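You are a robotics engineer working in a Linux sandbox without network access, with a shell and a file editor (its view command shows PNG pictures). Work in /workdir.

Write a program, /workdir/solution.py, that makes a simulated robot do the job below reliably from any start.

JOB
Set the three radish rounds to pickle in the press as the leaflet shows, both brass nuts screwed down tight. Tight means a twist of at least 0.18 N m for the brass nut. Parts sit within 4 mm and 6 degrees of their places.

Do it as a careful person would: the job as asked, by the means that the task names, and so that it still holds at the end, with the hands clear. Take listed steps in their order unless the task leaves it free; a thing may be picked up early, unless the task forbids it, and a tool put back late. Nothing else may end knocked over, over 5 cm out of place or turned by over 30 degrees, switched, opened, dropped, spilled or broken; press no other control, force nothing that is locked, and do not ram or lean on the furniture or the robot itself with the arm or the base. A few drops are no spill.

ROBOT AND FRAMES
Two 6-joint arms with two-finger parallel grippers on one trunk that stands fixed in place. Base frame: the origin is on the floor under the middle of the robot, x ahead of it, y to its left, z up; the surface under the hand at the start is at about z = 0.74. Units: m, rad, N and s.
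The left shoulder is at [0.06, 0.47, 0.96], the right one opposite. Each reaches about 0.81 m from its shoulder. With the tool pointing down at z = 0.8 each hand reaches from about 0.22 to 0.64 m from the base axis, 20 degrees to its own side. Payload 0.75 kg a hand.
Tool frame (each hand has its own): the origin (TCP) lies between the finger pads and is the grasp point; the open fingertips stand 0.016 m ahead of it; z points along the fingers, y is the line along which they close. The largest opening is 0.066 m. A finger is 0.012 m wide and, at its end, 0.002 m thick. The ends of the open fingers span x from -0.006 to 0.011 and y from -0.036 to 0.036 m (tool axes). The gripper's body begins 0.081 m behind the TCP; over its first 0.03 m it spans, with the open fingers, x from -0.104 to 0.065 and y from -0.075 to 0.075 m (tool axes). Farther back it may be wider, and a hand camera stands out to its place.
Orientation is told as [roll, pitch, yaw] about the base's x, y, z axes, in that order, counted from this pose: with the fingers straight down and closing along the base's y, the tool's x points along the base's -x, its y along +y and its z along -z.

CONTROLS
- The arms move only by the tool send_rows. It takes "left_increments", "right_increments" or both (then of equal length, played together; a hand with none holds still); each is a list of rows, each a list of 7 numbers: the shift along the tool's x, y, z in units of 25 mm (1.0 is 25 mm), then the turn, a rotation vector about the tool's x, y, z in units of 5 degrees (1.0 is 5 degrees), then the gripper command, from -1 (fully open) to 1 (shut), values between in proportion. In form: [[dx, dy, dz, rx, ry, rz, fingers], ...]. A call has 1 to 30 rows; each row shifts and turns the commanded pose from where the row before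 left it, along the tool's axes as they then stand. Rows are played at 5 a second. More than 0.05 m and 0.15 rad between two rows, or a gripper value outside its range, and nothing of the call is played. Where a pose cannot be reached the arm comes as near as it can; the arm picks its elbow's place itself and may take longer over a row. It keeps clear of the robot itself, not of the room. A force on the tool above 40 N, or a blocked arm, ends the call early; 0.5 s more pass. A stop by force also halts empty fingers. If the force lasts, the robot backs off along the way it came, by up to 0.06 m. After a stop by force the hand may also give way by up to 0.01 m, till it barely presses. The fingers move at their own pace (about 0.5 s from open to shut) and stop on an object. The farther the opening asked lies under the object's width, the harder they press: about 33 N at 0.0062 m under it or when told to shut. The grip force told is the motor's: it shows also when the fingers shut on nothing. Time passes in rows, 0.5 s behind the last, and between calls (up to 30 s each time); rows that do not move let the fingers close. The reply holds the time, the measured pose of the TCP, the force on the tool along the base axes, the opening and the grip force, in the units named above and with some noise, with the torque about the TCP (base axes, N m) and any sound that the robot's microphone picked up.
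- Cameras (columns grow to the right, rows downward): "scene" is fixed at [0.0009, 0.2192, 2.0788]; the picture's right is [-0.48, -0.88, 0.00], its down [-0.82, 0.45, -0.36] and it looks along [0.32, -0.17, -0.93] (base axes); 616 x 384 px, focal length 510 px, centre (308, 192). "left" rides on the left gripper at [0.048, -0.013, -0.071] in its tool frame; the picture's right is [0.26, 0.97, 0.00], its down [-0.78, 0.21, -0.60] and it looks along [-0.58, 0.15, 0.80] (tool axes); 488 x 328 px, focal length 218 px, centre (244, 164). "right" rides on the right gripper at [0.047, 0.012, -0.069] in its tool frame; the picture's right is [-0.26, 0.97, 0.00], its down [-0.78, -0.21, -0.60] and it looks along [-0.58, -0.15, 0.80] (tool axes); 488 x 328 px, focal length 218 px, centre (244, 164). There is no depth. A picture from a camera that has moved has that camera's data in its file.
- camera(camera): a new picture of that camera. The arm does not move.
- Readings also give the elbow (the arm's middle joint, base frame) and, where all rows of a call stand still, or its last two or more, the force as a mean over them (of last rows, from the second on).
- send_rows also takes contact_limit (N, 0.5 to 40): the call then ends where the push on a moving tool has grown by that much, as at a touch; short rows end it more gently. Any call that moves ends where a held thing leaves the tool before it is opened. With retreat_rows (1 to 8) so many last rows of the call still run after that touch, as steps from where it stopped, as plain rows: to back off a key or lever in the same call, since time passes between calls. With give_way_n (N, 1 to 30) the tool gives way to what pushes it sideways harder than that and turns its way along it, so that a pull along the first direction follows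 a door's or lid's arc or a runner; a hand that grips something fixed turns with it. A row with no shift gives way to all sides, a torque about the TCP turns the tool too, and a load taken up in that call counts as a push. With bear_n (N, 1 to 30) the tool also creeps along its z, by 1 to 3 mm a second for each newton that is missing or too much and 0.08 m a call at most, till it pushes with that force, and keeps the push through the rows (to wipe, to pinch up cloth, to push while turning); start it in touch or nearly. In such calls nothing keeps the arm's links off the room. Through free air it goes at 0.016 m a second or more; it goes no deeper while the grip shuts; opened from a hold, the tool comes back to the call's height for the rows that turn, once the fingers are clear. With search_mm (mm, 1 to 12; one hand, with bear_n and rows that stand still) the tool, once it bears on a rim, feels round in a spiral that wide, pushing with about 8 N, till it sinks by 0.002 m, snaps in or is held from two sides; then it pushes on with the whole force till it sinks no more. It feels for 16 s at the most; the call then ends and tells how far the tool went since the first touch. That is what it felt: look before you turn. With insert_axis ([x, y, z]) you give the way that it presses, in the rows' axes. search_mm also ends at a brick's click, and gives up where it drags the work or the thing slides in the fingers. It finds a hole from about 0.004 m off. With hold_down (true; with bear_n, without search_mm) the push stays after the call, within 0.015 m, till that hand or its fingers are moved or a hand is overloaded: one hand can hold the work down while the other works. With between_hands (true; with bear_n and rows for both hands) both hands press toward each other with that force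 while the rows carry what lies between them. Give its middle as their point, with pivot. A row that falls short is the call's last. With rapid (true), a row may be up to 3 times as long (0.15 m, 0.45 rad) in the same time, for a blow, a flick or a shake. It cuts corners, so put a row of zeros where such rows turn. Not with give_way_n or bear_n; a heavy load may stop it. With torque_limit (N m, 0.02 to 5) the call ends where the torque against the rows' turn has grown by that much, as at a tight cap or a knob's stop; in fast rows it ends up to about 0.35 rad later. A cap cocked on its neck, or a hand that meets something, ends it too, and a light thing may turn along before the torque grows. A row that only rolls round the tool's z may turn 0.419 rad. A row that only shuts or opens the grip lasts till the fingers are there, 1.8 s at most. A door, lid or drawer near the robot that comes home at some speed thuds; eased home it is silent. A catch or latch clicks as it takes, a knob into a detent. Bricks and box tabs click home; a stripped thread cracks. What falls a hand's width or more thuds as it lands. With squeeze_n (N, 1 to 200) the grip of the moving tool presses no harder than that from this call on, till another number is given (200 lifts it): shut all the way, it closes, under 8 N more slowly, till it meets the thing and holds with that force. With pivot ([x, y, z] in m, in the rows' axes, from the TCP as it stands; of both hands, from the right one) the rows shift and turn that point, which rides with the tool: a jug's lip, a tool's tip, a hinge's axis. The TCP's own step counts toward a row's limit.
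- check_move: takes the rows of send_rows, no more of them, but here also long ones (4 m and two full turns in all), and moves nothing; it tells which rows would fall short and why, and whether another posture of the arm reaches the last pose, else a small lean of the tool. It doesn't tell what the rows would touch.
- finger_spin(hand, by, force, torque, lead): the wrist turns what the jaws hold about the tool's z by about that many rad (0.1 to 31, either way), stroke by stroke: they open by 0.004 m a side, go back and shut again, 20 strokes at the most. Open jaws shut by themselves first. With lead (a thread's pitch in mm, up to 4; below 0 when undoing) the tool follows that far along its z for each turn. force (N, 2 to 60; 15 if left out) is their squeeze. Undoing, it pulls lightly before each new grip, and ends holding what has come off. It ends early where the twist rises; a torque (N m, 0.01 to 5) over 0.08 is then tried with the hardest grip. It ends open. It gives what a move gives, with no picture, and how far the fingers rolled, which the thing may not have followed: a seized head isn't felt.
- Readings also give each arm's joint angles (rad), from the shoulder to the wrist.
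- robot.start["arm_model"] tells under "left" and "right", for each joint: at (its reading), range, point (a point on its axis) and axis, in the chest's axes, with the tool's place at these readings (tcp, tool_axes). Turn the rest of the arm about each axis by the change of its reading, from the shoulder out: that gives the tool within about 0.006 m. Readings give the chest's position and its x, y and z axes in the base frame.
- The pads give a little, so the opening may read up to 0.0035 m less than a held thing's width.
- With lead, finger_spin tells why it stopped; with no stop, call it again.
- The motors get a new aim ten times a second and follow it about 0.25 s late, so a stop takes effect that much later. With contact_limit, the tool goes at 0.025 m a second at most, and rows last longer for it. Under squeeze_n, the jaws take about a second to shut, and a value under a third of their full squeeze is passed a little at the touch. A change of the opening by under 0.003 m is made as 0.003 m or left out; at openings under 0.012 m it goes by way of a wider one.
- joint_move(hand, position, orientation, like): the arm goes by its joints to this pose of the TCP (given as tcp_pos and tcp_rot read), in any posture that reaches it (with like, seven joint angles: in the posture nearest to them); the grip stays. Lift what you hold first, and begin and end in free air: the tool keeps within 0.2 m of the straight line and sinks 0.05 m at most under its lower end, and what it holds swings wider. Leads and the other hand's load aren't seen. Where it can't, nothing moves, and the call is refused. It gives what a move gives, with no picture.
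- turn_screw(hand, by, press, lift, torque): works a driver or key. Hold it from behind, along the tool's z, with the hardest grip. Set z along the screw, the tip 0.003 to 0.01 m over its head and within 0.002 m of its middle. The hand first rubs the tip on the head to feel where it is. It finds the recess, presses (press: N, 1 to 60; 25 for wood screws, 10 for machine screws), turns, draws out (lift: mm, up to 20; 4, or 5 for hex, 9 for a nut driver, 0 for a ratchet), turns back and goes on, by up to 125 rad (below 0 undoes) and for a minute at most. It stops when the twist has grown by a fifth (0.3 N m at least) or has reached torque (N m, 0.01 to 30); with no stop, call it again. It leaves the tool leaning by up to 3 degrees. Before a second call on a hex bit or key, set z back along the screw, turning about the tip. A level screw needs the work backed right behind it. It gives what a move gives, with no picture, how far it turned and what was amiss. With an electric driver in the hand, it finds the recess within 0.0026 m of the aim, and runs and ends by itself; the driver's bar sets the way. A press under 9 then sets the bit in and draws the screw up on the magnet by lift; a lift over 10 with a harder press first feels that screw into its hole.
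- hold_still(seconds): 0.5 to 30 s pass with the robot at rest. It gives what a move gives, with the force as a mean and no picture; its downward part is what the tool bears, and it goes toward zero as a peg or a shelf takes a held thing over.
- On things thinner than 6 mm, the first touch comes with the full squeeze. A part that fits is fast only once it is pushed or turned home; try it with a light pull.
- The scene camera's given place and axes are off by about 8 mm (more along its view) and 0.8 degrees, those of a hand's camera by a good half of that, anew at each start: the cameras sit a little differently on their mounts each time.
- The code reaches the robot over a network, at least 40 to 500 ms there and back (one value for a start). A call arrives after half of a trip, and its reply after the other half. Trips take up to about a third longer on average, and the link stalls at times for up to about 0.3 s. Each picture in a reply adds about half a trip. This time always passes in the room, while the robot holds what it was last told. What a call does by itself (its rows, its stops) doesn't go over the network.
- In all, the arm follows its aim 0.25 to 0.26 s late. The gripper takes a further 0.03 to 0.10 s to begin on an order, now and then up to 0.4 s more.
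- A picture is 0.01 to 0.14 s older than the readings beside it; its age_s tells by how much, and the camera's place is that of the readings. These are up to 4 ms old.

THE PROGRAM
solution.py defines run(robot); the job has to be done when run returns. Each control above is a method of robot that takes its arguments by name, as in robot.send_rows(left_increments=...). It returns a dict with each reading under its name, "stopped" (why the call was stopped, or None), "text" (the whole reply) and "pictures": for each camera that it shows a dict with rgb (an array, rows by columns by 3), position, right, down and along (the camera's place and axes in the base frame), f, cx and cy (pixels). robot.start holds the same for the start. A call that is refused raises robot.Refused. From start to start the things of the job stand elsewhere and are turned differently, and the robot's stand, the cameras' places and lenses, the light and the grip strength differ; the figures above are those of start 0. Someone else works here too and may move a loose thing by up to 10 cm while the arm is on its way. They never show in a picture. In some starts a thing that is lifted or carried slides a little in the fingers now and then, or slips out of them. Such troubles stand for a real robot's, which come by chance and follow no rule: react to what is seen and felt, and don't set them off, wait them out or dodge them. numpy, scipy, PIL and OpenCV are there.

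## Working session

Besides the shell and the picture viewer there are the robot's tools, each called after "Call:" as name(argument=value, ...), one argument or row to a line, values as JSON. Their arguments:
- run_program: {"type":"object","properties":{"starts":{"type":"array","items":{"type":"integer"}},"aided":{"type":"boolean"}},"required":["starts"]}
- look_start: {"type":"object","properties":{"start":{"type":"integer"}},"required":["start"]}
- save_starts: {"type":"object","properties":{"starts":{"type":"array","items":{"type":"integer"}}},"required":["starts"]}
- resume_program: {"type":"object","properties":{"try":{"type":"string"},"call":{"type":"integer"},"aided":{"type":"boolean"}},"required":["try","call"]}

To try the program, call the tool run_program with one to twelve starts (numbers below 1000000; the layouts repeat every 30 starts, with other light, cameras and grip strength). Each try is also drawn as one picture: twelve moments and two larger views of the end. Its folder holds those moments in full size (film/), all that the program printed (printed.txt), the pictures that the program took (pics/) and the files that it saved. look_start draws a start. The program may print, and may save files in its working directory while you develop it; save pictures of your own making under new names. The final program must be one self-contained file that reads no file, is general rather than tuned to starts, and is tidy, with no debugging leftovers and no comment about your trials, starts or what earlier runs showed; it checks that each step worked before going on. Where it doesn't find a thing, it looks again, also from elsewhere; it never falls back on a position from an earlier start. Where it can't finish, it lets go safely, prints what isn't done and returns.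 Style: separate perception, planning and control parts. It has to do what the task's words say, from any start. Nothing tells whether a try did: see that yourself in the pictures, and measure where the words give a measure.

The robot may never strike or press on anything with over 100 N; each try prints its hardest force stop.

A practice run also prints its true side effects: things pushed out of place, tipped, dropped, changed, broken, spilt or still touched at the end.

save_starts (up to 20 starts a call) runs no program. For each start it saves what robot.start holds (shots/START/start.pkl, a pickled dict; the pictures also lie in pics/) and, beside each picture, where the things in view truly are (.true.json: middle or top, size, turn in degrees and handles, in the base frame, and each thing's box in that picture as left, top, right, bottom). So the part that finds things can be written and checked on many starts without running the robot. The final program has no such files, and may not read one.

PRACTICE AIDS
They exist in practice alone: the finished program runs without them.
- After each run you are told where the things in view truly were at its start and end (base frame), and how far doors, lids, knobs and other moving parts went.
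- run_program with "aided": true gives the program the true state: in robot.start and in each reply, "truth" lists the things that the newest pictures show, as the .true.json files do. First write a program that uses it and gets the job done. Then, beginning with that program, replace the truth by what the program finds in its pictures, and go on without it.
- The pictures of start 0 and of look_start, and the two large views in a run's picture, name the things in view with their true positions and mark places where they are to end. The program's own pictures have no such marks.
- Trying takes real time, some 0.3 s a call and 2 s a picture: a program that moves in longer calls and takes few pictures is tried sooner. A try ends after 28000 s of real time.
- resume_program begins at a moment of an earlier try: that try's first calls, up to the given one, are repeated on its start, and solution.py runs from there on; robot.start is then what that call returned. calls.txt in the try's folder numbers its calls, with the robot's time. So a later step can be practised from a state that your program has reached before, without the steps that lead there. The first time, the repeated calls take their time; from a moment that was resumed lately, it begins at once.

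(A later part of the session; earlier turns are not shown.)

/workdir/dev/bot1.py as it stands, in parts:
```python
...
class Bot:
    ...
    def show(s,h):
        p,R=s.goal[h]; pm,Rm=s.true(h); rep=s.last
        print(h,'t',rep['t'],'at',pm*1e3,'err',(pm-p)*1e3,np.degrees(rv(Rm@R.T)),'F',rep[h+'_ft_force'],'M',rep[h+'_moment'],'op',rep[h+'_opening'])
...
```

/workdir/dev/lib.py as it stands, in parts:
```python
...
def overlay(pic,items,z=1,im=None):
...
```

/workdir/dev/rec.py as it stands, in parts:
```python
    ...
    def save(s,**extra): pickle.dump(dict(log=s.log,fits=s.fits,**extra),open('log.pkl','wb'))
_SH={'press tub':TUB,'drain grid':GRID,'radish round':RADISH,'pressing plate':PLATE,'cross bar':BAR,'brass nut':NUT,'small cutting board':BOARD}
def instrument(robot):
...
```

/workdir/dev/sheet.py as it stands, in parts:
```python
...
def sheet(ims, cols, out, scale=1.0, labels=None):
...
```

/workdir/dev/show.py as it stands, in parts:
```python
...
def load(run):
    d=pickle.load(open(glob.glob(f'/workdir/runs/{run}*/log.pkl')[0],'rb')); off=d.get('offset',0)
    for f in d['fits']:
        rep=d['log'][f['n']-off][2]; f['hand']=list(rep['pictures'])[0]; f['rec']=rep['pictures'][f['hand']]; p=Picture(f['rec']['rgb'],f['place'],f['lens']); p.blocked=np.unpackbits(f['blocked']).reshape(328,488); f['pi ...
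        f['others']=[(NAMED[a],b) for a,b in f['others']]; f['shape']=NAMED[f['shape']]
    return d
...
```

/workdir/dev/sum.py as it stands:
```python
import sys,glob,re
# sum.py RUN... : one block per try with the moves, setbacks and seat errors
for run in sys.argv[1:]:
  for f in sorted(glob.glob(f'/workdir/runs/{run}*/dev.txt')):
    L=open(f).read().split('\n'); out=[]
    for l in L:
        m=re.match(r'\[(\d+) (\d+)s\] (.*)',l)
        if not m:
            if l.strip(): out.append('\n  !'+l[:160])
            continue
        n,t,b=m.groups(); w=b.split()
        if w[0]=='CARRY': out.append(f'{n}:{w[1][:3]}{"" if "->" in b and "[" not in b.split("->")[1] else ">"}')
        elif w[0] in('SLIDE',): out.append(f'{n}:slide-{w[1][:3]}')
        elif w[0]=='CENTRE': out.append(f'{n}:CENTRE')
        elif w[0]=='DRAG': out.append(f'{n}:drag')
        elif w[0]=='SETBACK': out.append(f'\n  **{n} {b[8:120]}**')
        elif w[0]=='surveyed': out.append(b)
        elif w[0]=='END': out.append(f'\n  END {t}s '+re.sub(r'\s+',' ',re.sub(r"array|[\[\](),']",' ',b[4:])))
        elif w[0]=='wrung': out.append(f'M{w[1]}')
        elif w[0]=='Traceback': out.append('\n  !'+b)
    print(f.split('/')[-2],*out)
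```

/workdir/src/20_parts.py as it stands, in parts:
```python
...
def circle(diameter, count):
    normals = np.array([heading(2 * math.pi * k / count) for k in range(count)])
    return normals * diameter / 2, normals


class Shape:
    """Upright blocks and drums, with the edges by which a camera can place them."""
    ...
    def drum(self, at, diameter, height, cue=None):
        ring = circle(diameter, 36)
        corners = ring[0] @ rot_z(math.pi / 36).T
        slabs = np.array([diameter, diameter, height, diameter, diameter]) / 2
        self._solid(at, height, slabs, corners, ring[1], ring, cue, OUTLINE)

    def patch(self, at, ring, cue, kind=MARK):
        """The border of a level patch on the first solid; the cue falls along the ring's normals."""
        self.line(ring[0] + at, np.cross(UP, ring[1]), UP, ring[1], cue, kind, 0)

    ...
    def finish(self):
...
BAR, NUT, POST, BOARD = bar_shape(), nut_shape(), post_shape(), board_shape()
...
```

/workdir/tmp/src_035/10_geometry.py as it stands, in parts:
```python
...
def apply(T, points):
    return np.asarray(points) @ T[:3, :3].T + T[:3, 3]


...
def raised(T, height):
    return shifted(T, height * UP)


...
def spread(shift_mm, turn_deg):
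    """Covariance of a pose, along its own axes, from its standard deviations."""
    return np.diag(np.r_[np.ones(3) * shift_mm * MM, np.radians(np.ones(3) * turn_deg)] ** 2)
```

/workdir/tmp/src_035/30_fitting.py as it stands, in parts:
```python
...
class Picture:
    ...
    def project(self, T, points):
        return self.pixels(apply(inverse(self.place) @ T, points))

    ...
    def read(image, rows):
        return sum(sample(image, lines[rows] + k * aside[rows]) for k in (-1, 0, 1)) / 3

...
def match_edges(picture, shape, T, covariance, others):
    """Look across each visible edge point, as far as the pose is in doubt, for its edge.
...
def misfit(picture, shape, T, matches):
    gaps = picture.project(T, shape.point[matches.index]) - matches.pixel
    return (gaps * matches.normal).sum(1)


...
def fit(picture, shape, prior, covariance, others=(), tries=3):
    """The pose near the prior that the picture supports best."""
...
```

```bash
cd /workdir && sed -i "s/if l.strip(): out.append('\\\\n  !'+l\[:160\])/if l.strip() and l[0]!=' ' and 'During' not in l and 'Traceback' not in l: out.append('\\\\n  !'+l[:100])/" dev/sum.py && python dev/sum.py 037; awk '/CARRY nut.*screwed/{c++} c>=1' runs/037_start6/dev.txt | grep -v "fit nut" | cut -c1-330 | head -50
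```

```text
037_start1 surveyed [] [4, -1, 3, 6, 6, 2, 6, 6, 7, 4] 25:drag 44:drag 67:gri 113:rad 157:rad 198:rad 238:nut> 265:slide-pla 285:pla 323:slide-bar 344:bar 379:nut M0.35 468:nut M0.09 M0.33 
  END 1129s  gri -1. -1. 22.5 0 rad pla -2. -2. 49. 0 bar 1. -1. 90. 0 nut 108. -0.9 107.2 0 -108. -0.1 107.2 0 
037_start2 surveyed [] [2, -1, 5, 4, 2, 3, 1, 1, 1, 4] 24:drag 44:drag 67:gri 107:rad 146:rad 
  **161 the right arm stopped short (stopped in row 27 (right hand): the held thing left the tool; the commanded pose is** 170:rad 208:rad> 
  **213 the radish round is not where it was** 218:rad> 243:rad 285:nut> 311:slide-pla 332:pla 369:bar 405:nut M0.33 535:nut M0.36 
  END 1070s  gri rad pla 0. -1. 49. 0 bar 1. 0. 90. 0 nut -108. 1.1 107.2 0 108. -0.1 107.2 0 
037_start4 surveyed [] [3, -1, 4, 3, 1, 2, 3, 2, 1, 4] 25:bar> 50:drag 71:gri 108:rad 149:rad 190:rad 
  **197 the radish round is not where it was** 203:rad> 227:rad 266:pla 303:bar 342:nut M0.18 M0.35 441:slide-nut 462:nut> 489:nut M0.26 
  **592 the nut is not between the fingers** M0.35 
  END 1050s  gri -2. -0.3 22.5 0 rad pla -3.1 0.5 49. 0 bar 0.2 -1. 90. 0 nut -108.3 0.1 107.2 0 107.4 -0.2 107.2 0 
037_start6 surveyed [] [4, -1, 6, 2, 5, 6, 5, 4, 3, 3] 25:drag 45:drag 71:drag 97:gri 146:rad 186:rad> 213:rad 251:rad 293:nut> 322:slide-pla 340:slide-pla 359:pla 394:bar 433:nut 
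  **448 the right arm stopped short (stopped in row 9 (right hand): the held thing left the tool; the commanded pose is ** 457:nut 
  **486 the nut is not between the fingers** 
  **503 the fingers did not close on the part** 
  **510 no way is seen to get nut 1 screwed tight** 
  **511 no way is seen to get nut 1 screwed tight** 
  **512 no way is seen to get nut 1 screwed tight** 
  !Traceback (most recent call last): 
  !<run_path>.Setback: no way is seen to get nut 1 screwed tight 
  !AssertionError
[433 722s] CARRY nut right lean 0 merit 4.6 [ 587.1 -318.6] -> nut 1 screwed tight
[438 735s]    settle r 0 [ 1.5 -0.7  3.1]  
[440 737s]    fingers 44 -> 43.5 0.1
[440 737s]    settle r 0 [ 1.5  0.  -4.1]  
[443 740s]    descend r 3 [ 1.3 -0.7 -5.9]   1.3/1 1.6/1 1.3/1
[444 742s]    fingers 0 -> 27.6 29.5
[448 747s] SETBACK the right arm stopped short (stopped in row 9 (right hand): the held thing left the tool; the commanded pose is now the measured one)
[451 752s]    fingers 6 -> 6.0 0.1
[457 763s] CARRY nut right lean 0 merit 4.6 [ 534.  -238.7] -> nut 1 screwed tight
[460 772s]    settle r 0 [ 1.9 -0.3  4.7]  
[462 773s]    fingers 44 -> 44.0 0.1
[463 774s]    settle r 1 [ 1.  -0.2  2.2]  
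[466 778s]    descend r 3 [2.  2.1 2.2]   1.6/1 2.0/1 2.0/1
[467 779s]    fingers 0 -> 28.1 29.3
[472 786s]    fit tub 0.99/58 [-0.2 -0.5 -0.1] [-0.3  0.   0.1] err [-2.5  3.2 -0.5] yaw 0.7 tilt 0.3/0
[474 788s]    fit tub 0.85/44 [-0.4  0.6  0.4] [-0.1 -0.  -0. ] err [-3.2  2.8 -0. ] yaw 0.6 tilt 0.4/0
[474 788s]    settle r 0 [0.2 1.8 1.7]  
[475 788s]    fit tub 0.94/48 [-0.   0.1  0.1] [-0. -0.  0.] err [-3.3  2.7  0.1] yaw 0.7 tilt 0.4/0
[475 788s]    settle r 0 [0.2 1.5 1. ]  
[476 790s]    settle r 1 [ 0.4 -2.  -0.2]  
[480 795s]    descend r 4 [0.8 6.2 1.5] [-0.2  0.1 -0.1]  0.6/1 0.1/5 0.9/10
[482 797s]    fingers 40 -> 40.0 0.1
[484 801s]    settle r 1 [0.3 0.2 1.4]  
[485 803s]    fingers 0 -> 0.0 13.5
[486 804s]    fingers 40 -> 40.0 0.0
[486 804s] SETBACK the nut is not between the fingers
[487 805s]    fingers 46 -> 45.9 0.1
[493 817s] TIGHTEN right
[495 824s]    fit tub 0.94/170 [-1.3  0.5  1.3] [ 0.1  0.6 -0.4] err [-3.3  2.   0.9] yaw 0.3 tilt 0.6/0
[496 826s]    settle r 0 [ 0.6 -0.9  2.5]  
[497 826s]    fit tub 0.98/138 [ 0.1 -0.1 -0.3] [0.2 0.1 0.1] err [-2.9  2.2  0.6] yaw 0.4 tilt 0.7/0
[498 828s]    fingers 44 -> 43.0 0.1
[498 828s]    settle r 0 [ 1.7  0.  -3. ]  
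[502 833s]    descend r 4 [1.7 1.2 1.3]   0.9/2 0.6/1 0.5/2 1.7/0
[503 834s]    fingers 0 -> 7.1 29.1
[503 834s] SETBACK the fingers did not close on the part
[504 835s]    fingers 13 -> 13.2 0.0
[510 847s] SETBACK no way is seen to get nut 1 screwed tight
[511 847s] SETBACK no way is seen to get nut 1 screwed tight
[512 847s] SETBACK no way is seen to get nut 1 screwed tight
[512 847s] Traceback (most recent call last):
  File "solution.py", line 2351, in fill
    raise Setback(f"no way is seen to get {seat.name}")
<run_path>.Setback: no way is seen to get nut 1 screwed tight

During handling of the above exception, another exception occurred:

Traceback (most recent call last):
  File "solution.py", line 2473, in run
    for s in seats[:UPTO]: job.fill(s)
```

```bash
cd /workdir && awk -F'[][ ]' '$2>=457 && $2<=486' runs/037_start6/dev.txt | grep "fit nut" | cut -c1-150; python dev/trace.py 037_start6 474 486 | cut -c1-200;  awk -F'[][ ]' '$2>=489' runs/037_start4/dev.txt | grep -v "roll 0.03" | cut -c1-330 | head -75
```

```text
[459 770s]    fit nut 0.76/47 [ 0.6  2.3 -4.8] [ 0.   0.  -0.7] err [-0.3  2.6 -6. ] yaw 0.0 tilt 0.0/180
[461 772s]    fit nut 0.73/45 [ 0.8 -0.4 -0.7] [0.  0.1 0.1] err [-1.   2.1 -6.7] yaw 0.0 tilt 0.1/180
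[470 782s]    fit nut 0.54/27 [ 1.8 -0.3 -2.1] [-0.  0. -0.] err [-1.7  1.8 -8.7] yaw 0.0 tilt 0.6/179
[470 782s]    fit nut 0.53/26 [ 1.8 -0.4 -2. ] [0.  0.1 0. ] err [-1.8  1.8 -8.6] yaw 0.0 tilt 0.5/179
[472 786s]    fit nut 0.56/28 [ 0.  -0.1 -0.1] [-0.  0. -0.] err [-2.3  0.9 -7.5] yaw 0.0 tilt 0.4/179
[472 786s]    fit nut 0.59/29 [ 0.4 -0.2 -0.4] [ 0.  0. -0.] err [-2.5  0.6 -7.9] yaw 0.0 tilt 0.4/179
[472 786s]    fit nut 0.61/30 [ 0.3 -0.2 -0.4] [ 0.   0.1 -0. ] err [-2.5  0.6 -7.8] yaw 0.0 tilt 0.4/179
[474 788s]    fit nut 0.58/29 [0.  0.1 0. ] [ 0.  0. -0.] err [-2.4  0.7 -7.7] yaw 0.0 tilt 0.2/180
[474 788s]    fit nut 0.56/31 [ 1.7 -0.6  0.1] [ 0. -0. -0.] err [-3.4 -0.8 -7.6] yaw 0.0 tilt 0.2/180
[474 788s]    fit nut 0.59/33 [ 2.5 -0.8 -1.1] [ 0.  0. -0.] err [-3.8 -1.6 -8.8] yaw 0.0 tilt 0.2/180
[475 788s]    fit nut 0.58/29 [ 0.3 -0.1 -0.2] [-0.  0. -0.] err [-2.6  0.5 -8. ] yaw 0.0 tilt 0.2/180
[475 788s]    fit nut 0.60/30 [-1.4  0.1  3.9] [ 0.  0. -0.] err [-2.1  2.  -3.8] yaw 0.0 tilt 0.2/180
[475 788s]    fit nut 0.58/29 [-0.2 -0.3  2.1] [ 0.   0.1 -0. ] err [-2.7  0.9 -5.7] yaw 0.0 tilt 0.2/180
476 r 2 daim [ -1 -13  14   4 -14   3] dq [  0   2  12   0 -14   1] lag [  1 -27  -7  -1   1   2] [ 479.9 -114.9  882.2] F [ 4  3 -1] 
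477 r 3 daim [  0  16  15   1 -21   0] dq [  0   0  10   0 -16  -1] lag [  0 -10  -1   0  -4   2] [ 480.5 -114.4  879.5] F [1 0 1] 
478 r 3 daim [  0   5  10   0 -14   0] dq [  0   3  14   0 -16  -1] lag [ 0 -7 -5  0 -1  3] [ 480.1 -114.6  874. ] F [1 1 5] 
479 r 3 daim [  0   5   6   0 -10   1] dq [ 0  1 -1 -1 -3  0] lag [ 0 -3  2  1 -9  4] [ 480.7 -114.1  874. ] F [ 0  0 10] 
480 r 2 daim [  0 -20 -12  -2   8  -1] dq [ 0  0 -2  2  3 -1] lag [  1 -23  -7  -2  -4   3] [ 480.6 -114.1  874.4] F [ 1  0 -2] 
481 r 1 daim [   0    0    0    0    0 -123] dq [   0    0    0   -3    3 -106] lag [  0 -23  -7   0  -7 -14] [ 480.4 -114.9  874.3] F [-3 -3  0] 
482 r 1 daim [0 0 0 0 0 0] dq [ 0  0 -1  1  1 -7] lag [  0 -23  -6   0  -8  -7] [ 480.3 -114.6  874.8] F [-3 -2  0] 
483 r 12 daim [    0     0     0     0     0 -4723] dq [    0     0     3     2   -11 -4721] lag [  1 -23  -9  -2   3  -9] [ 481.3 -113.6  874.2] F [2 3 0] 
484 r 2 daim [  0  26 -18   1  14  12] dq [  1  16 -18  -1  20  -1] lag [  0 -13 -10   0  -4   3] [ 480.6 -114.2  870.6] F [-5 -3 -1] 
485 r 1 daim [0 0 0 0 0 0] dq [-1  0  0  0  0 -1] lag [  1 -12 -10   0  -4   4] [ 480.9 -114.6  870.7] F [-3 -3  1] 
486 r 1 daim [0 0 0 0 0 0] dq [ 0  1 -1  0  1  0] lag [  1 -13  -8   0  -5   4] [ 481.  -114.5  870.8] F [-3 -3  0] 
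[489 789s]    fit nut 0.82/51 [-1.   0.7 -4.4] [ 0.  -0.   0.2] err [ 1.5  2.2 -4. ] yaw 0.0 tilt 0.0/0
[489 789s] CARRY nut left lean 0 merit 4.6 [376.5   8.2] -> nut 2 screwed tight
[496 807s]    fit nut 0.81/50 [-0.7 -0.1 -2.1] [0.  0.  0.1] err [ 2.2  2.3 -1.6] yaw 0.0 tilt 0.0/0
[497 808s]    settle l 0 [ 1.6 -1.9 -3.5]  
[498 808s]    fit nut 0.82/51 [ 0.2 -0.3 -1.3] [ 0.  0. -0.] err [ 2.   2.6 -3. ] yaw 0.0 tilt 0.1/0
[499 810s]    fingers 44 -> 44.1 0.1
[499 810s]    settle l 0 [ 0.9  0.  -3.9]  
[502 813s]    descend l 3 [ 2.1 -2.6  1.7]   0.5/0 0.3/1 2.1/1
[503 814s]    fingers 0 -> 28.3 23.1
[506 817s]    fit nut 0.76/37 [-0.4  0.3  0.5] [ 0. -0. -0.] err [ 1.7  2.5 -3.2] yaw 0.0 tilt 0.5/1
[506 817s]    fit nut 0.63/33 [ 1.2  0.5 -1.4] [ 0.1 -0.1  0. ] err [ 0.1  2.3 -5. ] yaw 0.0 tilt 0.5/1
[510 832s]    fit nut 0.78/37 [-0.1 -0.2 -0.1] [-0. -0.  0.] err [-0.1  3.  -2.4] yaw 0.0 tilt 0.2/1
[510 832s]    fit nut 0.78/37 [-0.3 -0.2  0.2] [-0. -0.  0.] err [ 0.   2.9 -2.1] yaw 0.0 tilt 0.2/1
[510 832s]    fit nut 0.55/31 [ 8.4  0.4 -9.1] [-0.  0. -0.] err [ -2.4  11.2 -11.5] yaw 0.0 tilt 0.2/1
[510 832s]    fit tub 0.98/54 [ 1.1 -1.  -0. ] [ 0.1 -0.4  0.3] err [ 1.1  1.1 -0.4] yaw 0.8 tilt 0.4/0
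[512 834s]    fit nut 0.70/33 [-0.2  0.  -0. ] [ 0.  0. -0.] err [-0.1  3.5 -2.8] yaw 0.0 tilt 0.6/1
[512 834s]    fit nut 0.67/32 [ 0.1  0.2 -0.3] [ 0. -0. -0.] err [-0.3  3.7 -3.1] yaw 0.0 tilt 0.6/1
[512 834s]    fit nut 0.47/26 [ 7.7  0.9 -8.2] [-0. -0. -0.] err [ -2.7  11.  -10.9] yaw 0.0 tilt 0.6/1
[512 834s]    fit tub 0.94/44 [0.4 0.1 0.1] [-0.  -0.1  0.1] err [ 1.   1.4 -0.3] yaw 0.9 tilt 0.5/0
[514 836s]    settle l 2 [ 1.  -1.9 -2.9]  
[515 836s]    fit nut 0.70/33 [-0.  -0.   0.1] [-0. -0.  0.] err [ 0.5  3.2 -2.2] yaw 0.0 tilt 0.4/1
[515 836s]    fit nut 0.68/32 [-0.1 -0.   0.3] [-0. -0.  0.] err [ 0.6  3.1 -1.9] yaw 0.0 tilt 0.4/1
[515 836s]    fit nut 0.55/30 [ 8.2  0.6 -8.2] [-0.  0. -0.] err [ -2.   11.1 -10.4] yaw 0.0 tilt 0.4/1
[515 836s]    fit tub 0.98/45 [ 0.3 -0.1 -0.1] [-0.1 -0.1  0. ] err [ 1.   1.7 -0.3] yaw 0.9 tilt 0.5/0
[515 836s]    settle l 0 [ 0.8 -1.8 -2.9]  
[515 836s]    settle l 0 [ 0.8 -0.8 -2.9]  
[518 840s]    descend l 3 [ 1.9  6.3 -1.6] [0.1 0.1 0.1]  0.1/0 1.9/8
[520 852s]    fingers 40 -> 40.3 0.1
[523 857s]    settle l 2 [1.4 0.8 0.9]  
[524 858s]    fingers 0 -> 28.3 13.7
[526 867s]    fingers 40 -> 39.5 0.0
[528 871s]    settle l 1 [ 1.5 -0.9  4.9]  
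[529 873s]    fingers 0 -> 27.6 13.8
[531 883s]    fingers 40 -> 39.9 0.1
[532 886s]    settle l 0 [ 0.5 -1.2 -0. ]  
[533 887s]    fingers 0 -> 27.6 13.7
[535 896s]    fingers 40 -> 39.5 0.1
[537 900s]    settle l 1 [ 1.3 -1.5  1.8]  
[538 902s]    fingers 0 -> 28.0 12.9
[540 909s]    fingers 40 -> 39.9 0.1
[541 912s]    settle l 0 [0.5 0.4 0. ]  
[542 913s]    fingers 0 -> 27.6 13.4
[544 924s]    fingers 40 -> 39.5 0.1
[547 929s]    settle l 2 [0.1 1.1 3.3]  
[548 930s]    fingers 0 -> 28.0 13.3
[550 938s]    fingers 40 -> 39.9 0.1
[551 941s]    settle l 0 [ 1.1 -1.4  0. ]  
[552 942s]    fingers 0 -> 28.0 13.2
[554 949s]    fingers 40 -> 39.9 0.1
[556 953s]    settle l 1 [ 0.5 -1.3 -1.3]  
[557 955s]    fingers 0 -> 27.6 13.3
[558 956s]    roll 4.7 moved [-0.1 -0.1  0. ] q6 -1.99 lag 0.006 F [-0.7, 2.1, -0.1] M -0.23 open 28.0 | stopped in row 4 (left hand): the torque grew by the amount asked; the commanded pose is n [] | true [(array([  -3., -108.,  106.]), -45.0, 0), (array([  2., 108., 106.]), 151.0, 0), -91.0, ([0.83, 0.846], 0)]
[559 957s]    fingers 40 -> 39.9 0.0
[564 962s]    settle l 4 [ 1.1 -2.1  6.9]  
[565 963s]    fingers 0 -> 28.3 23.1
[579 974s] wrung 0.26
[580 975s]    fingers 40 -> 39.5 0.1
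[582 977s]    settle l 1 [ 1.3 -0.8  1.7]  
[583 978s]    fingers 0 -> 28.3 13.2
[584 983s]    roll 4.7 moved [ 4.9 11.8 -0.4] q6 -0.15 lag 0.021 F [0.3, -0.3, 4.9] M -0.01 open 0.0 | stopped in row 14 (left hand): the held thing left the tool; the commanded pose is now the [] | true [(array([ -13., -107.,  106.]), -51.0, 0), (array([ 14., 108., 106.]), 144.0, 0), -97.0, ([0.83, 0.846], 0)]
[585 984s]    fingers 40 -> 39.9 0.0
[590 990s]    settle l 4 [ 19.7   1.8 -34.9]  
[591 991s]    fingers 0 -> 0.0 17.9
[592 992s]    fingers 40 -> 37.8 0.0
[592 992s] SETBACK the nut is not between the fingers
[593 993s]    fingers 44 -> 41.6 0.1
[599 1004s] TIGHTEN left
[601 1011s]    fit tub 0.97/151 [ 0.9 -0.6  1.6] [-0.   0.1 -0.2] err [0.8 1.4 1.2] yaw 0.1 tilt 0.1/0
[602 1012s]    settle l 0 [ 0.8  0.8 -2. ]  
[603 1012s]    fit tub 0.98/126 [0.3 0.  0.5] [0.3 0.1 0. ] err [1.1 1.7 1.7] yaw 0.1 tilt 0.3/0
[604 1014s]    fingers 44 -> 43.7 0.0
[604 1014s]    settle l 0 [ 0.8  0.  -2.7]  
[607 1017s]    descend l 3 [ 0.1  0.2 -0.2]   0.4/-1 0.8/1 0.1/0
[608 1019s]    fingers 0 -> 28.3 24.0
[610 1021s]    fingers 40 -> 40.6 0.1
```

```bash
cd /workdir && cat dev/show.py; python dev/show.py 037_start6 "[469,472,474,475]" 1.3
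```

```text
exec(open('/workdir/dev/lib.py').read())
NAMED={s.name:s for s in (TUB,GRID,RADISH,PLATE,BAR,NUT,BOARD)}
def load(run):
    d=pickle.load(open(glob.glob(f'/workdir/runs/{run}*/log.pkl')[0],'rb')); off=d.get('offset',0)
    for f in d['fits']:
        rep=d['log'][f['n']-off][2]; f['hand']=list(rep['pictures'])[0]; f['rec']=rep['pictures'][f['hand']]; p=Picture(f['rec']['rgb'],f['place'],f['lens']); p.blocked=np.unpackbits(f['blocked']).reshape(328,488); f['pic']=p
        f['others']=[(NAMED[a],b) for a,b in f['others']]; f['shape']=NAMED[f['shape']]
    return d
if __name__=='__main__':
    d=load(sys.argv[1]); ns=eval(sys.argv[2]); z=float(sys.argv[3]) if len(sys.argv)>3 else 1; ims=[]
    for n in ns:
        fs=[f for f in d['fits'] if f['n']==n]
        if fs: ims.append(overlay(fs[0]['pic'],[(f['shape'],f['pose'],match_edges(f['pic'],f['shape'],f['pose'],spread(.1,.1),f['others'])) for f in fs],z))
        else: ims.append(cv2.resize(list(d['log'][n-d.get('offset',0)][2]['pictures'].values())[0]['rgb'][:,:,::-1].astype(np.uint8),(int(488*z),int(328*z))))
    sheet(ims,max(1,int(1950//(488*z))),'/workdir/tmp/a.png',1,ns)Traceback (most recent call last):
  File "/workdir/dev/show.py", line 14, in <module>
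    else: ims.append(cv2.resize(list(d['log'][n-d.get('offset',0)][2]['pictures'].values())[0]['rgb'][:,:,::-1].astype(np.uint8),(int(488*z),int(328*z))))
                                     ~~~~~~~~~~~~~~~~~~~~~~~~~~~~~~~~^^^^^^^^^^^^
KeyError: 'pictures'
```

```bash
cd /workdir && cat > tmp/t2.py <<'EOF'
exec(open('/workdir/dev/show.py').read().split("if __name__")[0])
d=load('037_start6'); ims=[]
for n in (437,439,446,459,461,470,472,475):
    fs=[f for f in d['fits'] if f['n']==n and f['shape'] is NUT]
    if not fs: print('none',n); continue
    f=fs[0]; c=f['pic'].project(f['pose'],np.array([[0,0,.008]]))[0].astype(int)
    im=cv2.copyMakeBorder(f['rec']['rgb'][:,:,::-1].astype(np.uint8),60,60,60,60,0)[c[1]:c[1]+120,c[0]:c[0]+120]
    ims.append(cv2.resize(im,None,fx=3.5,fy=3.5,interpolation=cv2.INTER_CUBIC))
print([ (f['n'],f['shape'].name) for f in d['fits'] if f['shape'] is NUT and f['n']>430])
sheet(ims,4,'/workdir/tmp/a.png',1)
EOF
python tmp/t2.py
```

```text
none 446
[(437, 'nut'), (439, 'nut'), (447, 'nut'), (447, 'nut'), (459, 'nut'), (461, 'nut'), (470, 'nut'), (470, 'nut'), (472, 'nut'), (472, 'nut'), (472, 'nut'), (474, 'nut'), (474, 'nut'), (474, 'nut'), (475, 'nut'), (475, 'nut'), (475, 'nut')]
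```

View /workdir/tmp/a.png

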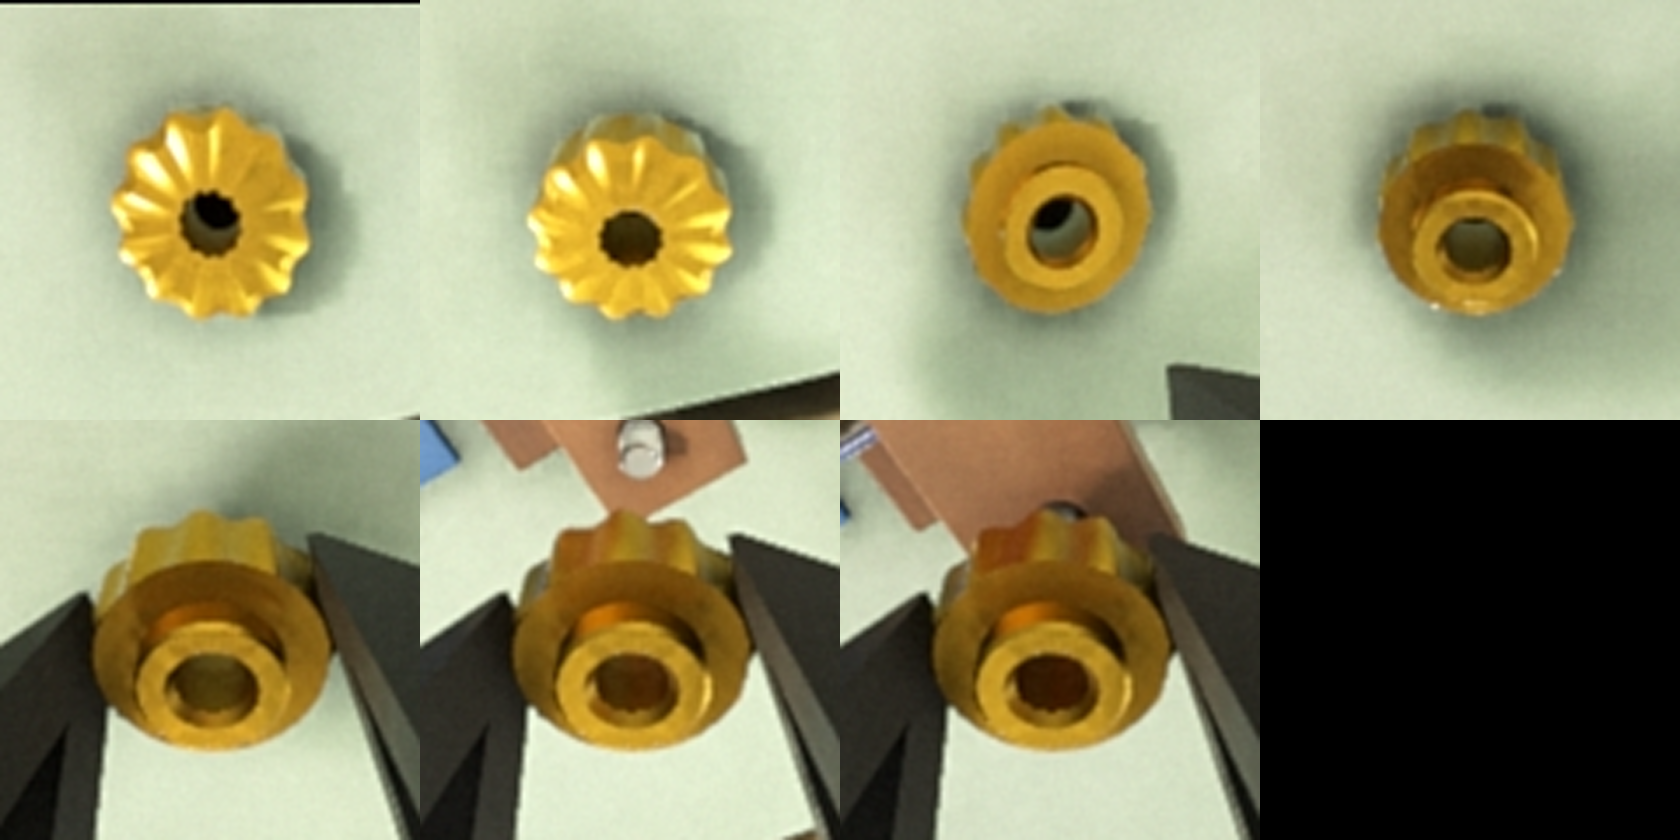

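```bash
cd /workdir && awk -F'[][ ]' '$2>=146 && $2<=222' runs/037_start2/dev.txt | grep -E "CARRY|SETB|fit radis" | cut -c1-170 | awk '!/fit/ || ++n<3 {print} !/fit/{n=0}';  awk -F'[][ ]' '$2>=190 && $2<=208' runs/037_start4/dev.txt | grep -E "CARRY|SETB|fit radis" | cut -c1-170; grep -B6 SETBACK runs/035_start8/dev.txt | grep -E "CARRY|SETB|fingers" | cut -c1-150; grep -A1 SETBACK runs/035_start8/dev.txt | cut -c1-150;  grep CARRY runs/035_start8/dev.txt | cut -c1-100
```

```text
[146 250s]    fit radis 1.01/66 [1.6 1.3 0.1] [-0.  0. -0.] err [-2.   6.2  0.5] yaw 0.0 tilt 0.2/0
[146 250s] CARRY radish round right lean -8 merit 4.1 [ 438.1 -318.6] -> a radish round in bay 1
[150 262s]    fit radis 0.93/66 [-1.8  1.6  1.2] [-0.  -0.1 -0.8] err [-1.9  0.1  0.7] yaw 0.0 tilt 0.1/0
[152 264s]    fit radis 0.88/62 [ 0.  -0.  -1.9] [ 0.  -0.1  0. ] err [-1.8  0.1 -1.1] yaw 0.0 tilt 0.2/0
[161 280s] SETBACK the right arm stopped short (stopped in row 27 (right hand): the held thing left the tool; the commanded pose is now the measured one)
[170 296s] CARRY radish round right lean -8 merit 4.1 [ 479.2 -213.7] -> a radish round in bay 1
[172 302s]    fit radis 0.99/70 [-0.8  1.2  0.4] [-0. -0. -1.] err [ 0.2  3.4 -0.1] yaw 0.0 tilt 0.0/0
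[174 304s]    fit radis 0.93/66 [ 0.1 -0.1  0. ] [ 0.  -0.1 -0. ] err [ 0.2  3.3 -0. ] yaw 0.0 tilt 0.1/0
[208 347s] CARRY radish round right lean -8 merit 3.3 [ 312.6 -286.5] -> [300. -85.]
[210 356s]    fit radis 1.02/73 [-0.2  1.4 -0.2] [-0. -0. -1.] err [-0.2  1.6 -0.7] yaw 0.0 tilt 0.0/0
[213 359s]    fit radis 0.00/0 [0. 0. 0.] [0. 0. 0.] err [-58.2 -35.4  -0.7] yaw 0.0 tilt 0.0/0
[213 359s] SETBACK the radish round is not where it was
[218 367s] CARRY radish round right lean 0 merit 3.3 [ 369.6 -249.6] -> [300. -85.]
[220 376s]    fit radis 0.98/70 [-1.2  1.3  0.4] [ 0.  -0.1 -0.9] err [-2.1  1.  -0.1] yaw 0.0 tilt 0.1/0
[222 378s]    fit radis 0.96/68 [ 1.5 -0.1 -2.6] [0.1 0.1 0. ] err [-0.8  1.6 -2.7] yaw 0.0 tilt 0.1/0
[190 311s]    fit radis 1.01/72 [ 1.6 -1.3  0.1] [ 0.  0. -0.] err [1.9 3.  0.2] yaw 0.0 tilt 0.6/0
[190 311s] CARRY radish round left lean -8 merit 4.0 [368.7 -56.4] -> a radish round in bay 3
[195 328s]    fit radis 1.00/70 [ 5.1 23.7 -0.9] [ 0.  -0.1  0.6] err [19.4 14.6 -1.4] yaw 0.0 tilt 0.1/0
[197 330s]    fit radis 0.07/5 [ 0.  -0.4 -1.2] [ 0.  0. -0.] err [38.6 32.  -2.6] yaw 0.0 tilt 0.1/0
[197 330s] SETBACK the radish round is not where it was
[203 342s] CARRY radish round right lean 0 merit 3.5 [ 311.2 -105.8] -> [315. -70.]
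[205 352s]    fit radis 0.98/70 [2.5 1.7 1.9] [-0.  -0.   0.7] err [-1.5  2.9  1.4] yaw 0.0 tilt 0.0/0
[207 354s]    fit radis 0.99/70 [ 1.  -0.9 -3.5] [ 0.   0.1 -0. ] err [-0.2  2.6 -2.1] yaw 0.0 tilt 0.0/0
[120 207s]    fingers 62 -> 62.1 0.0
[124 212s]    fingers 0 -> 44.6 9.9
[128 217s] SETBACK the right arm stopped short (stopped in row 9 (right hand): the held thing left the tool; the commanded pose is now the measured on
[422 676s]    fingers 44 -> 44.0 0.1
[427 681s]    fingers 0 -> 27.5 32.7
[429 684s] SETBACK the right arm stopped short (stopped in row 4 (right hand): the held thing left the tool; the commanded pose is now the measured on
[128 217s] SETBACK the right arm stopped short (stopped in row 9 (right hand): the held thing left the tool; the commanded pose is now the measured on
[134 228s] CARRY radish round right lean -20 merit 2.7 [ 518.5 -305.9] -> a radish round in bay 2
--
[429 684s] SETBACK the right arm stopped short (stopped in row 4 (right hand): the held thing left the tool; the commanded pose is now the measured on
[435 693s] CARRY nut right lean 0 merit 4.6 [ 304.3 -274. ] -> nut 1 screwed tight
[70 122s] CARRY grid left lean -25 merit 4.8 [389.5 229.6] -> the grid in the tub
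[113 182s] CARRY radish round right lean -20 merit 2.7 [ 521.1 -301.3] -> a radish round in bay 2
[134 228s] CARRY radish round right lean -20 merit 2.7 [ 518.5 -305.9] -> a radish round in bay 2
[173 291s] CARRY radish round left lean 0 merit 3.5 [324.8  43.4] -> [285.  50.]
[200 339s] CARRY radish round right lean -8 merit 4.1 [288.2  49.6] -> a radish round in bay 1
[246 399s] CARRY radish round left lean -15 merit 2.8 [622.4 190.3] -> a radish round in bay 3
[291 472s] CARRY nut right lean 30 merit 3.5 [ 651. -156.] -> [360. -25.]
[341 565s] CARRY plate left lean -25 merit 3.3 [611.1 136.7] -> the plate on the rounds
[378 616s] CARRY bar right lean 0 merit 4.2 [ 473.  -207.4] -> the bar on the posts
[417 668s] CARRY nut right lean 0 merit 4.6 [ 306.1 -272.6] -> nut 1 screwed tight
[435 693s] CARRY nut right lean 0 merit 4.6 [ 304.3 -274. ] -> nut 1 screwed tight
[539 879s] CARRY nut left lean 0 merit 4.5 [360.7 -21.1] -> nut 2 screwed tight
```

```bash
cd /workdir && cat > tmp/t3.py <<'EOF'
exec(open('/workdir/dev/show.py').read().split("if __name__")[0])
d=load('037_start6'); ims=[]
def up(boss=16,hb=4,fl=26.5,hole=9.5,low=2.5):
    s=Shape('upturned',0); s.drum((0,0,low),27.7,18-hb-1-low,'gold')
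    s.patch((0,0,18-hb),circle(fl,36),'mirror'); s.patch((0,0,18),circle(boss,28),'mirror'); s.patch((0,0,18),circle(hole,20),'dark'); return s.finish()
S=up()
for n in (459,461,470,472):
    f=[f for f in d['fits'] if f['n']==n and f['shape'] is NUT][0]
    T=f['pose']; T=raised(T,.005)
    s=fit(f['pic'],S,T,spread(np.array([3,3,4]),.1),f['others']); T=s.pose
    t=[t for t in f['truth'] if t['name']=='brass nut']; t=min(t,key=lambda t:np.linalg.norm(t['centre']-T[:3,3]))
    print(n,s.support,s.count,(apply(T,[0,0,.009])-t['centre'])*1e3)
    m=match_edges(f['pic'],S,T,spread(.3,.1),f['others']); g=misfit(f['pic'],S,T,m); r=np.round(np.linalg.norm(S.point[m.index,:2],axis=1)*2e3,1); z=np.round(S.point[m.index,2]*1e3,1)
    for k in sorted(set(zip(r,z))):
        sel=(r==k[0])&(z==k[1])
        if sel.sum()>2: print('   ',k,sel.sum(),np.round(np.median(g[sel]),2),np.round(g[sel].std(),2))
    z=5; c=f['pic'].project(T,np.array([[0,0,.008]]))[0].astype(int)
    im=overlay(f['pic'],[(S,T,m)],z); ims.append(cv2.copyMakeBorder(im,250,250,250,250,0)[c[1]*z:c[1]*z+480,c[0]*z:c[0]*z+480])
sheet(ims,4,'/workdir/tmp/a.png',1)
EOF
python tmp/t3.py
```

```text
459 0.8304347826086954 76.39999999999998 [-0.11  3.93  0.83]
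    (np.float64(9.5), np.float64(18.0)) 20 -1.02 0.68
    (np.float64(16.0), np.float64(18.0)) 28 -1.06 0.42
    (np.float64(26.5), np.float64(14.0)) 35 -0.6 0.71
    (np.float64(27.7), np.float64(2.5)) 12 1.2 0.88
    (np.float64(27.7), np.float64(13.0)) 23 0.43 0.27
461 0.8086956521739128 74.39999999999998 [ 0.52  3.65 -0.32]
    (np.float64(9.5), np.float64(18.0)) 20 -0.14 1.19
    (np.float64(16.0), np.float64(18.0)) 22 -1.06 0.75
    (np.float64(26.5), np.float64(14.0)) 34 -0.35 0.57
    (np.float64(27.7), np.float64(2.5)) 14 0.86 1.01
    (np.float64(27.7), np.float64(13.0)) 22 0.19 0.36
470 0.7780821917808218 56.8 [ 0.77  4.45 -1.16]
    (np.float64(9.5), np.float64(18.0)) 20 -0.39 1.46
    (np.float64(16.0), np.float64(18.0)) 23 -0.59 1.07
    (np.float64(26.5), np.float64(14.0)) 26 -0.17 0.52
    (np.float64(27.7), np.float64(2.5)) 11 1.31 0.96
    (np.float64(27.7), np.float64(13.0)) 14 -0.03 0.26
472 0.6918918918918918 51.199999999999996 [-1.06  3.43 -0.87]
    (np.float64(9.5), np.float64(18.0)) 20 -0.82 1.35
    (np.float64(16.0), np.float64(18.0)) 24 -0.74 0.98
    (np.float64(26.5), np.float64(14.0)) 24 -0.18 0.82
    (np.float64(27.7), np.float64(2.5)) 12 0.77 0.93
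    (np.float64(27.7), np.float64(13.0)) 15 0.05 0.21
```

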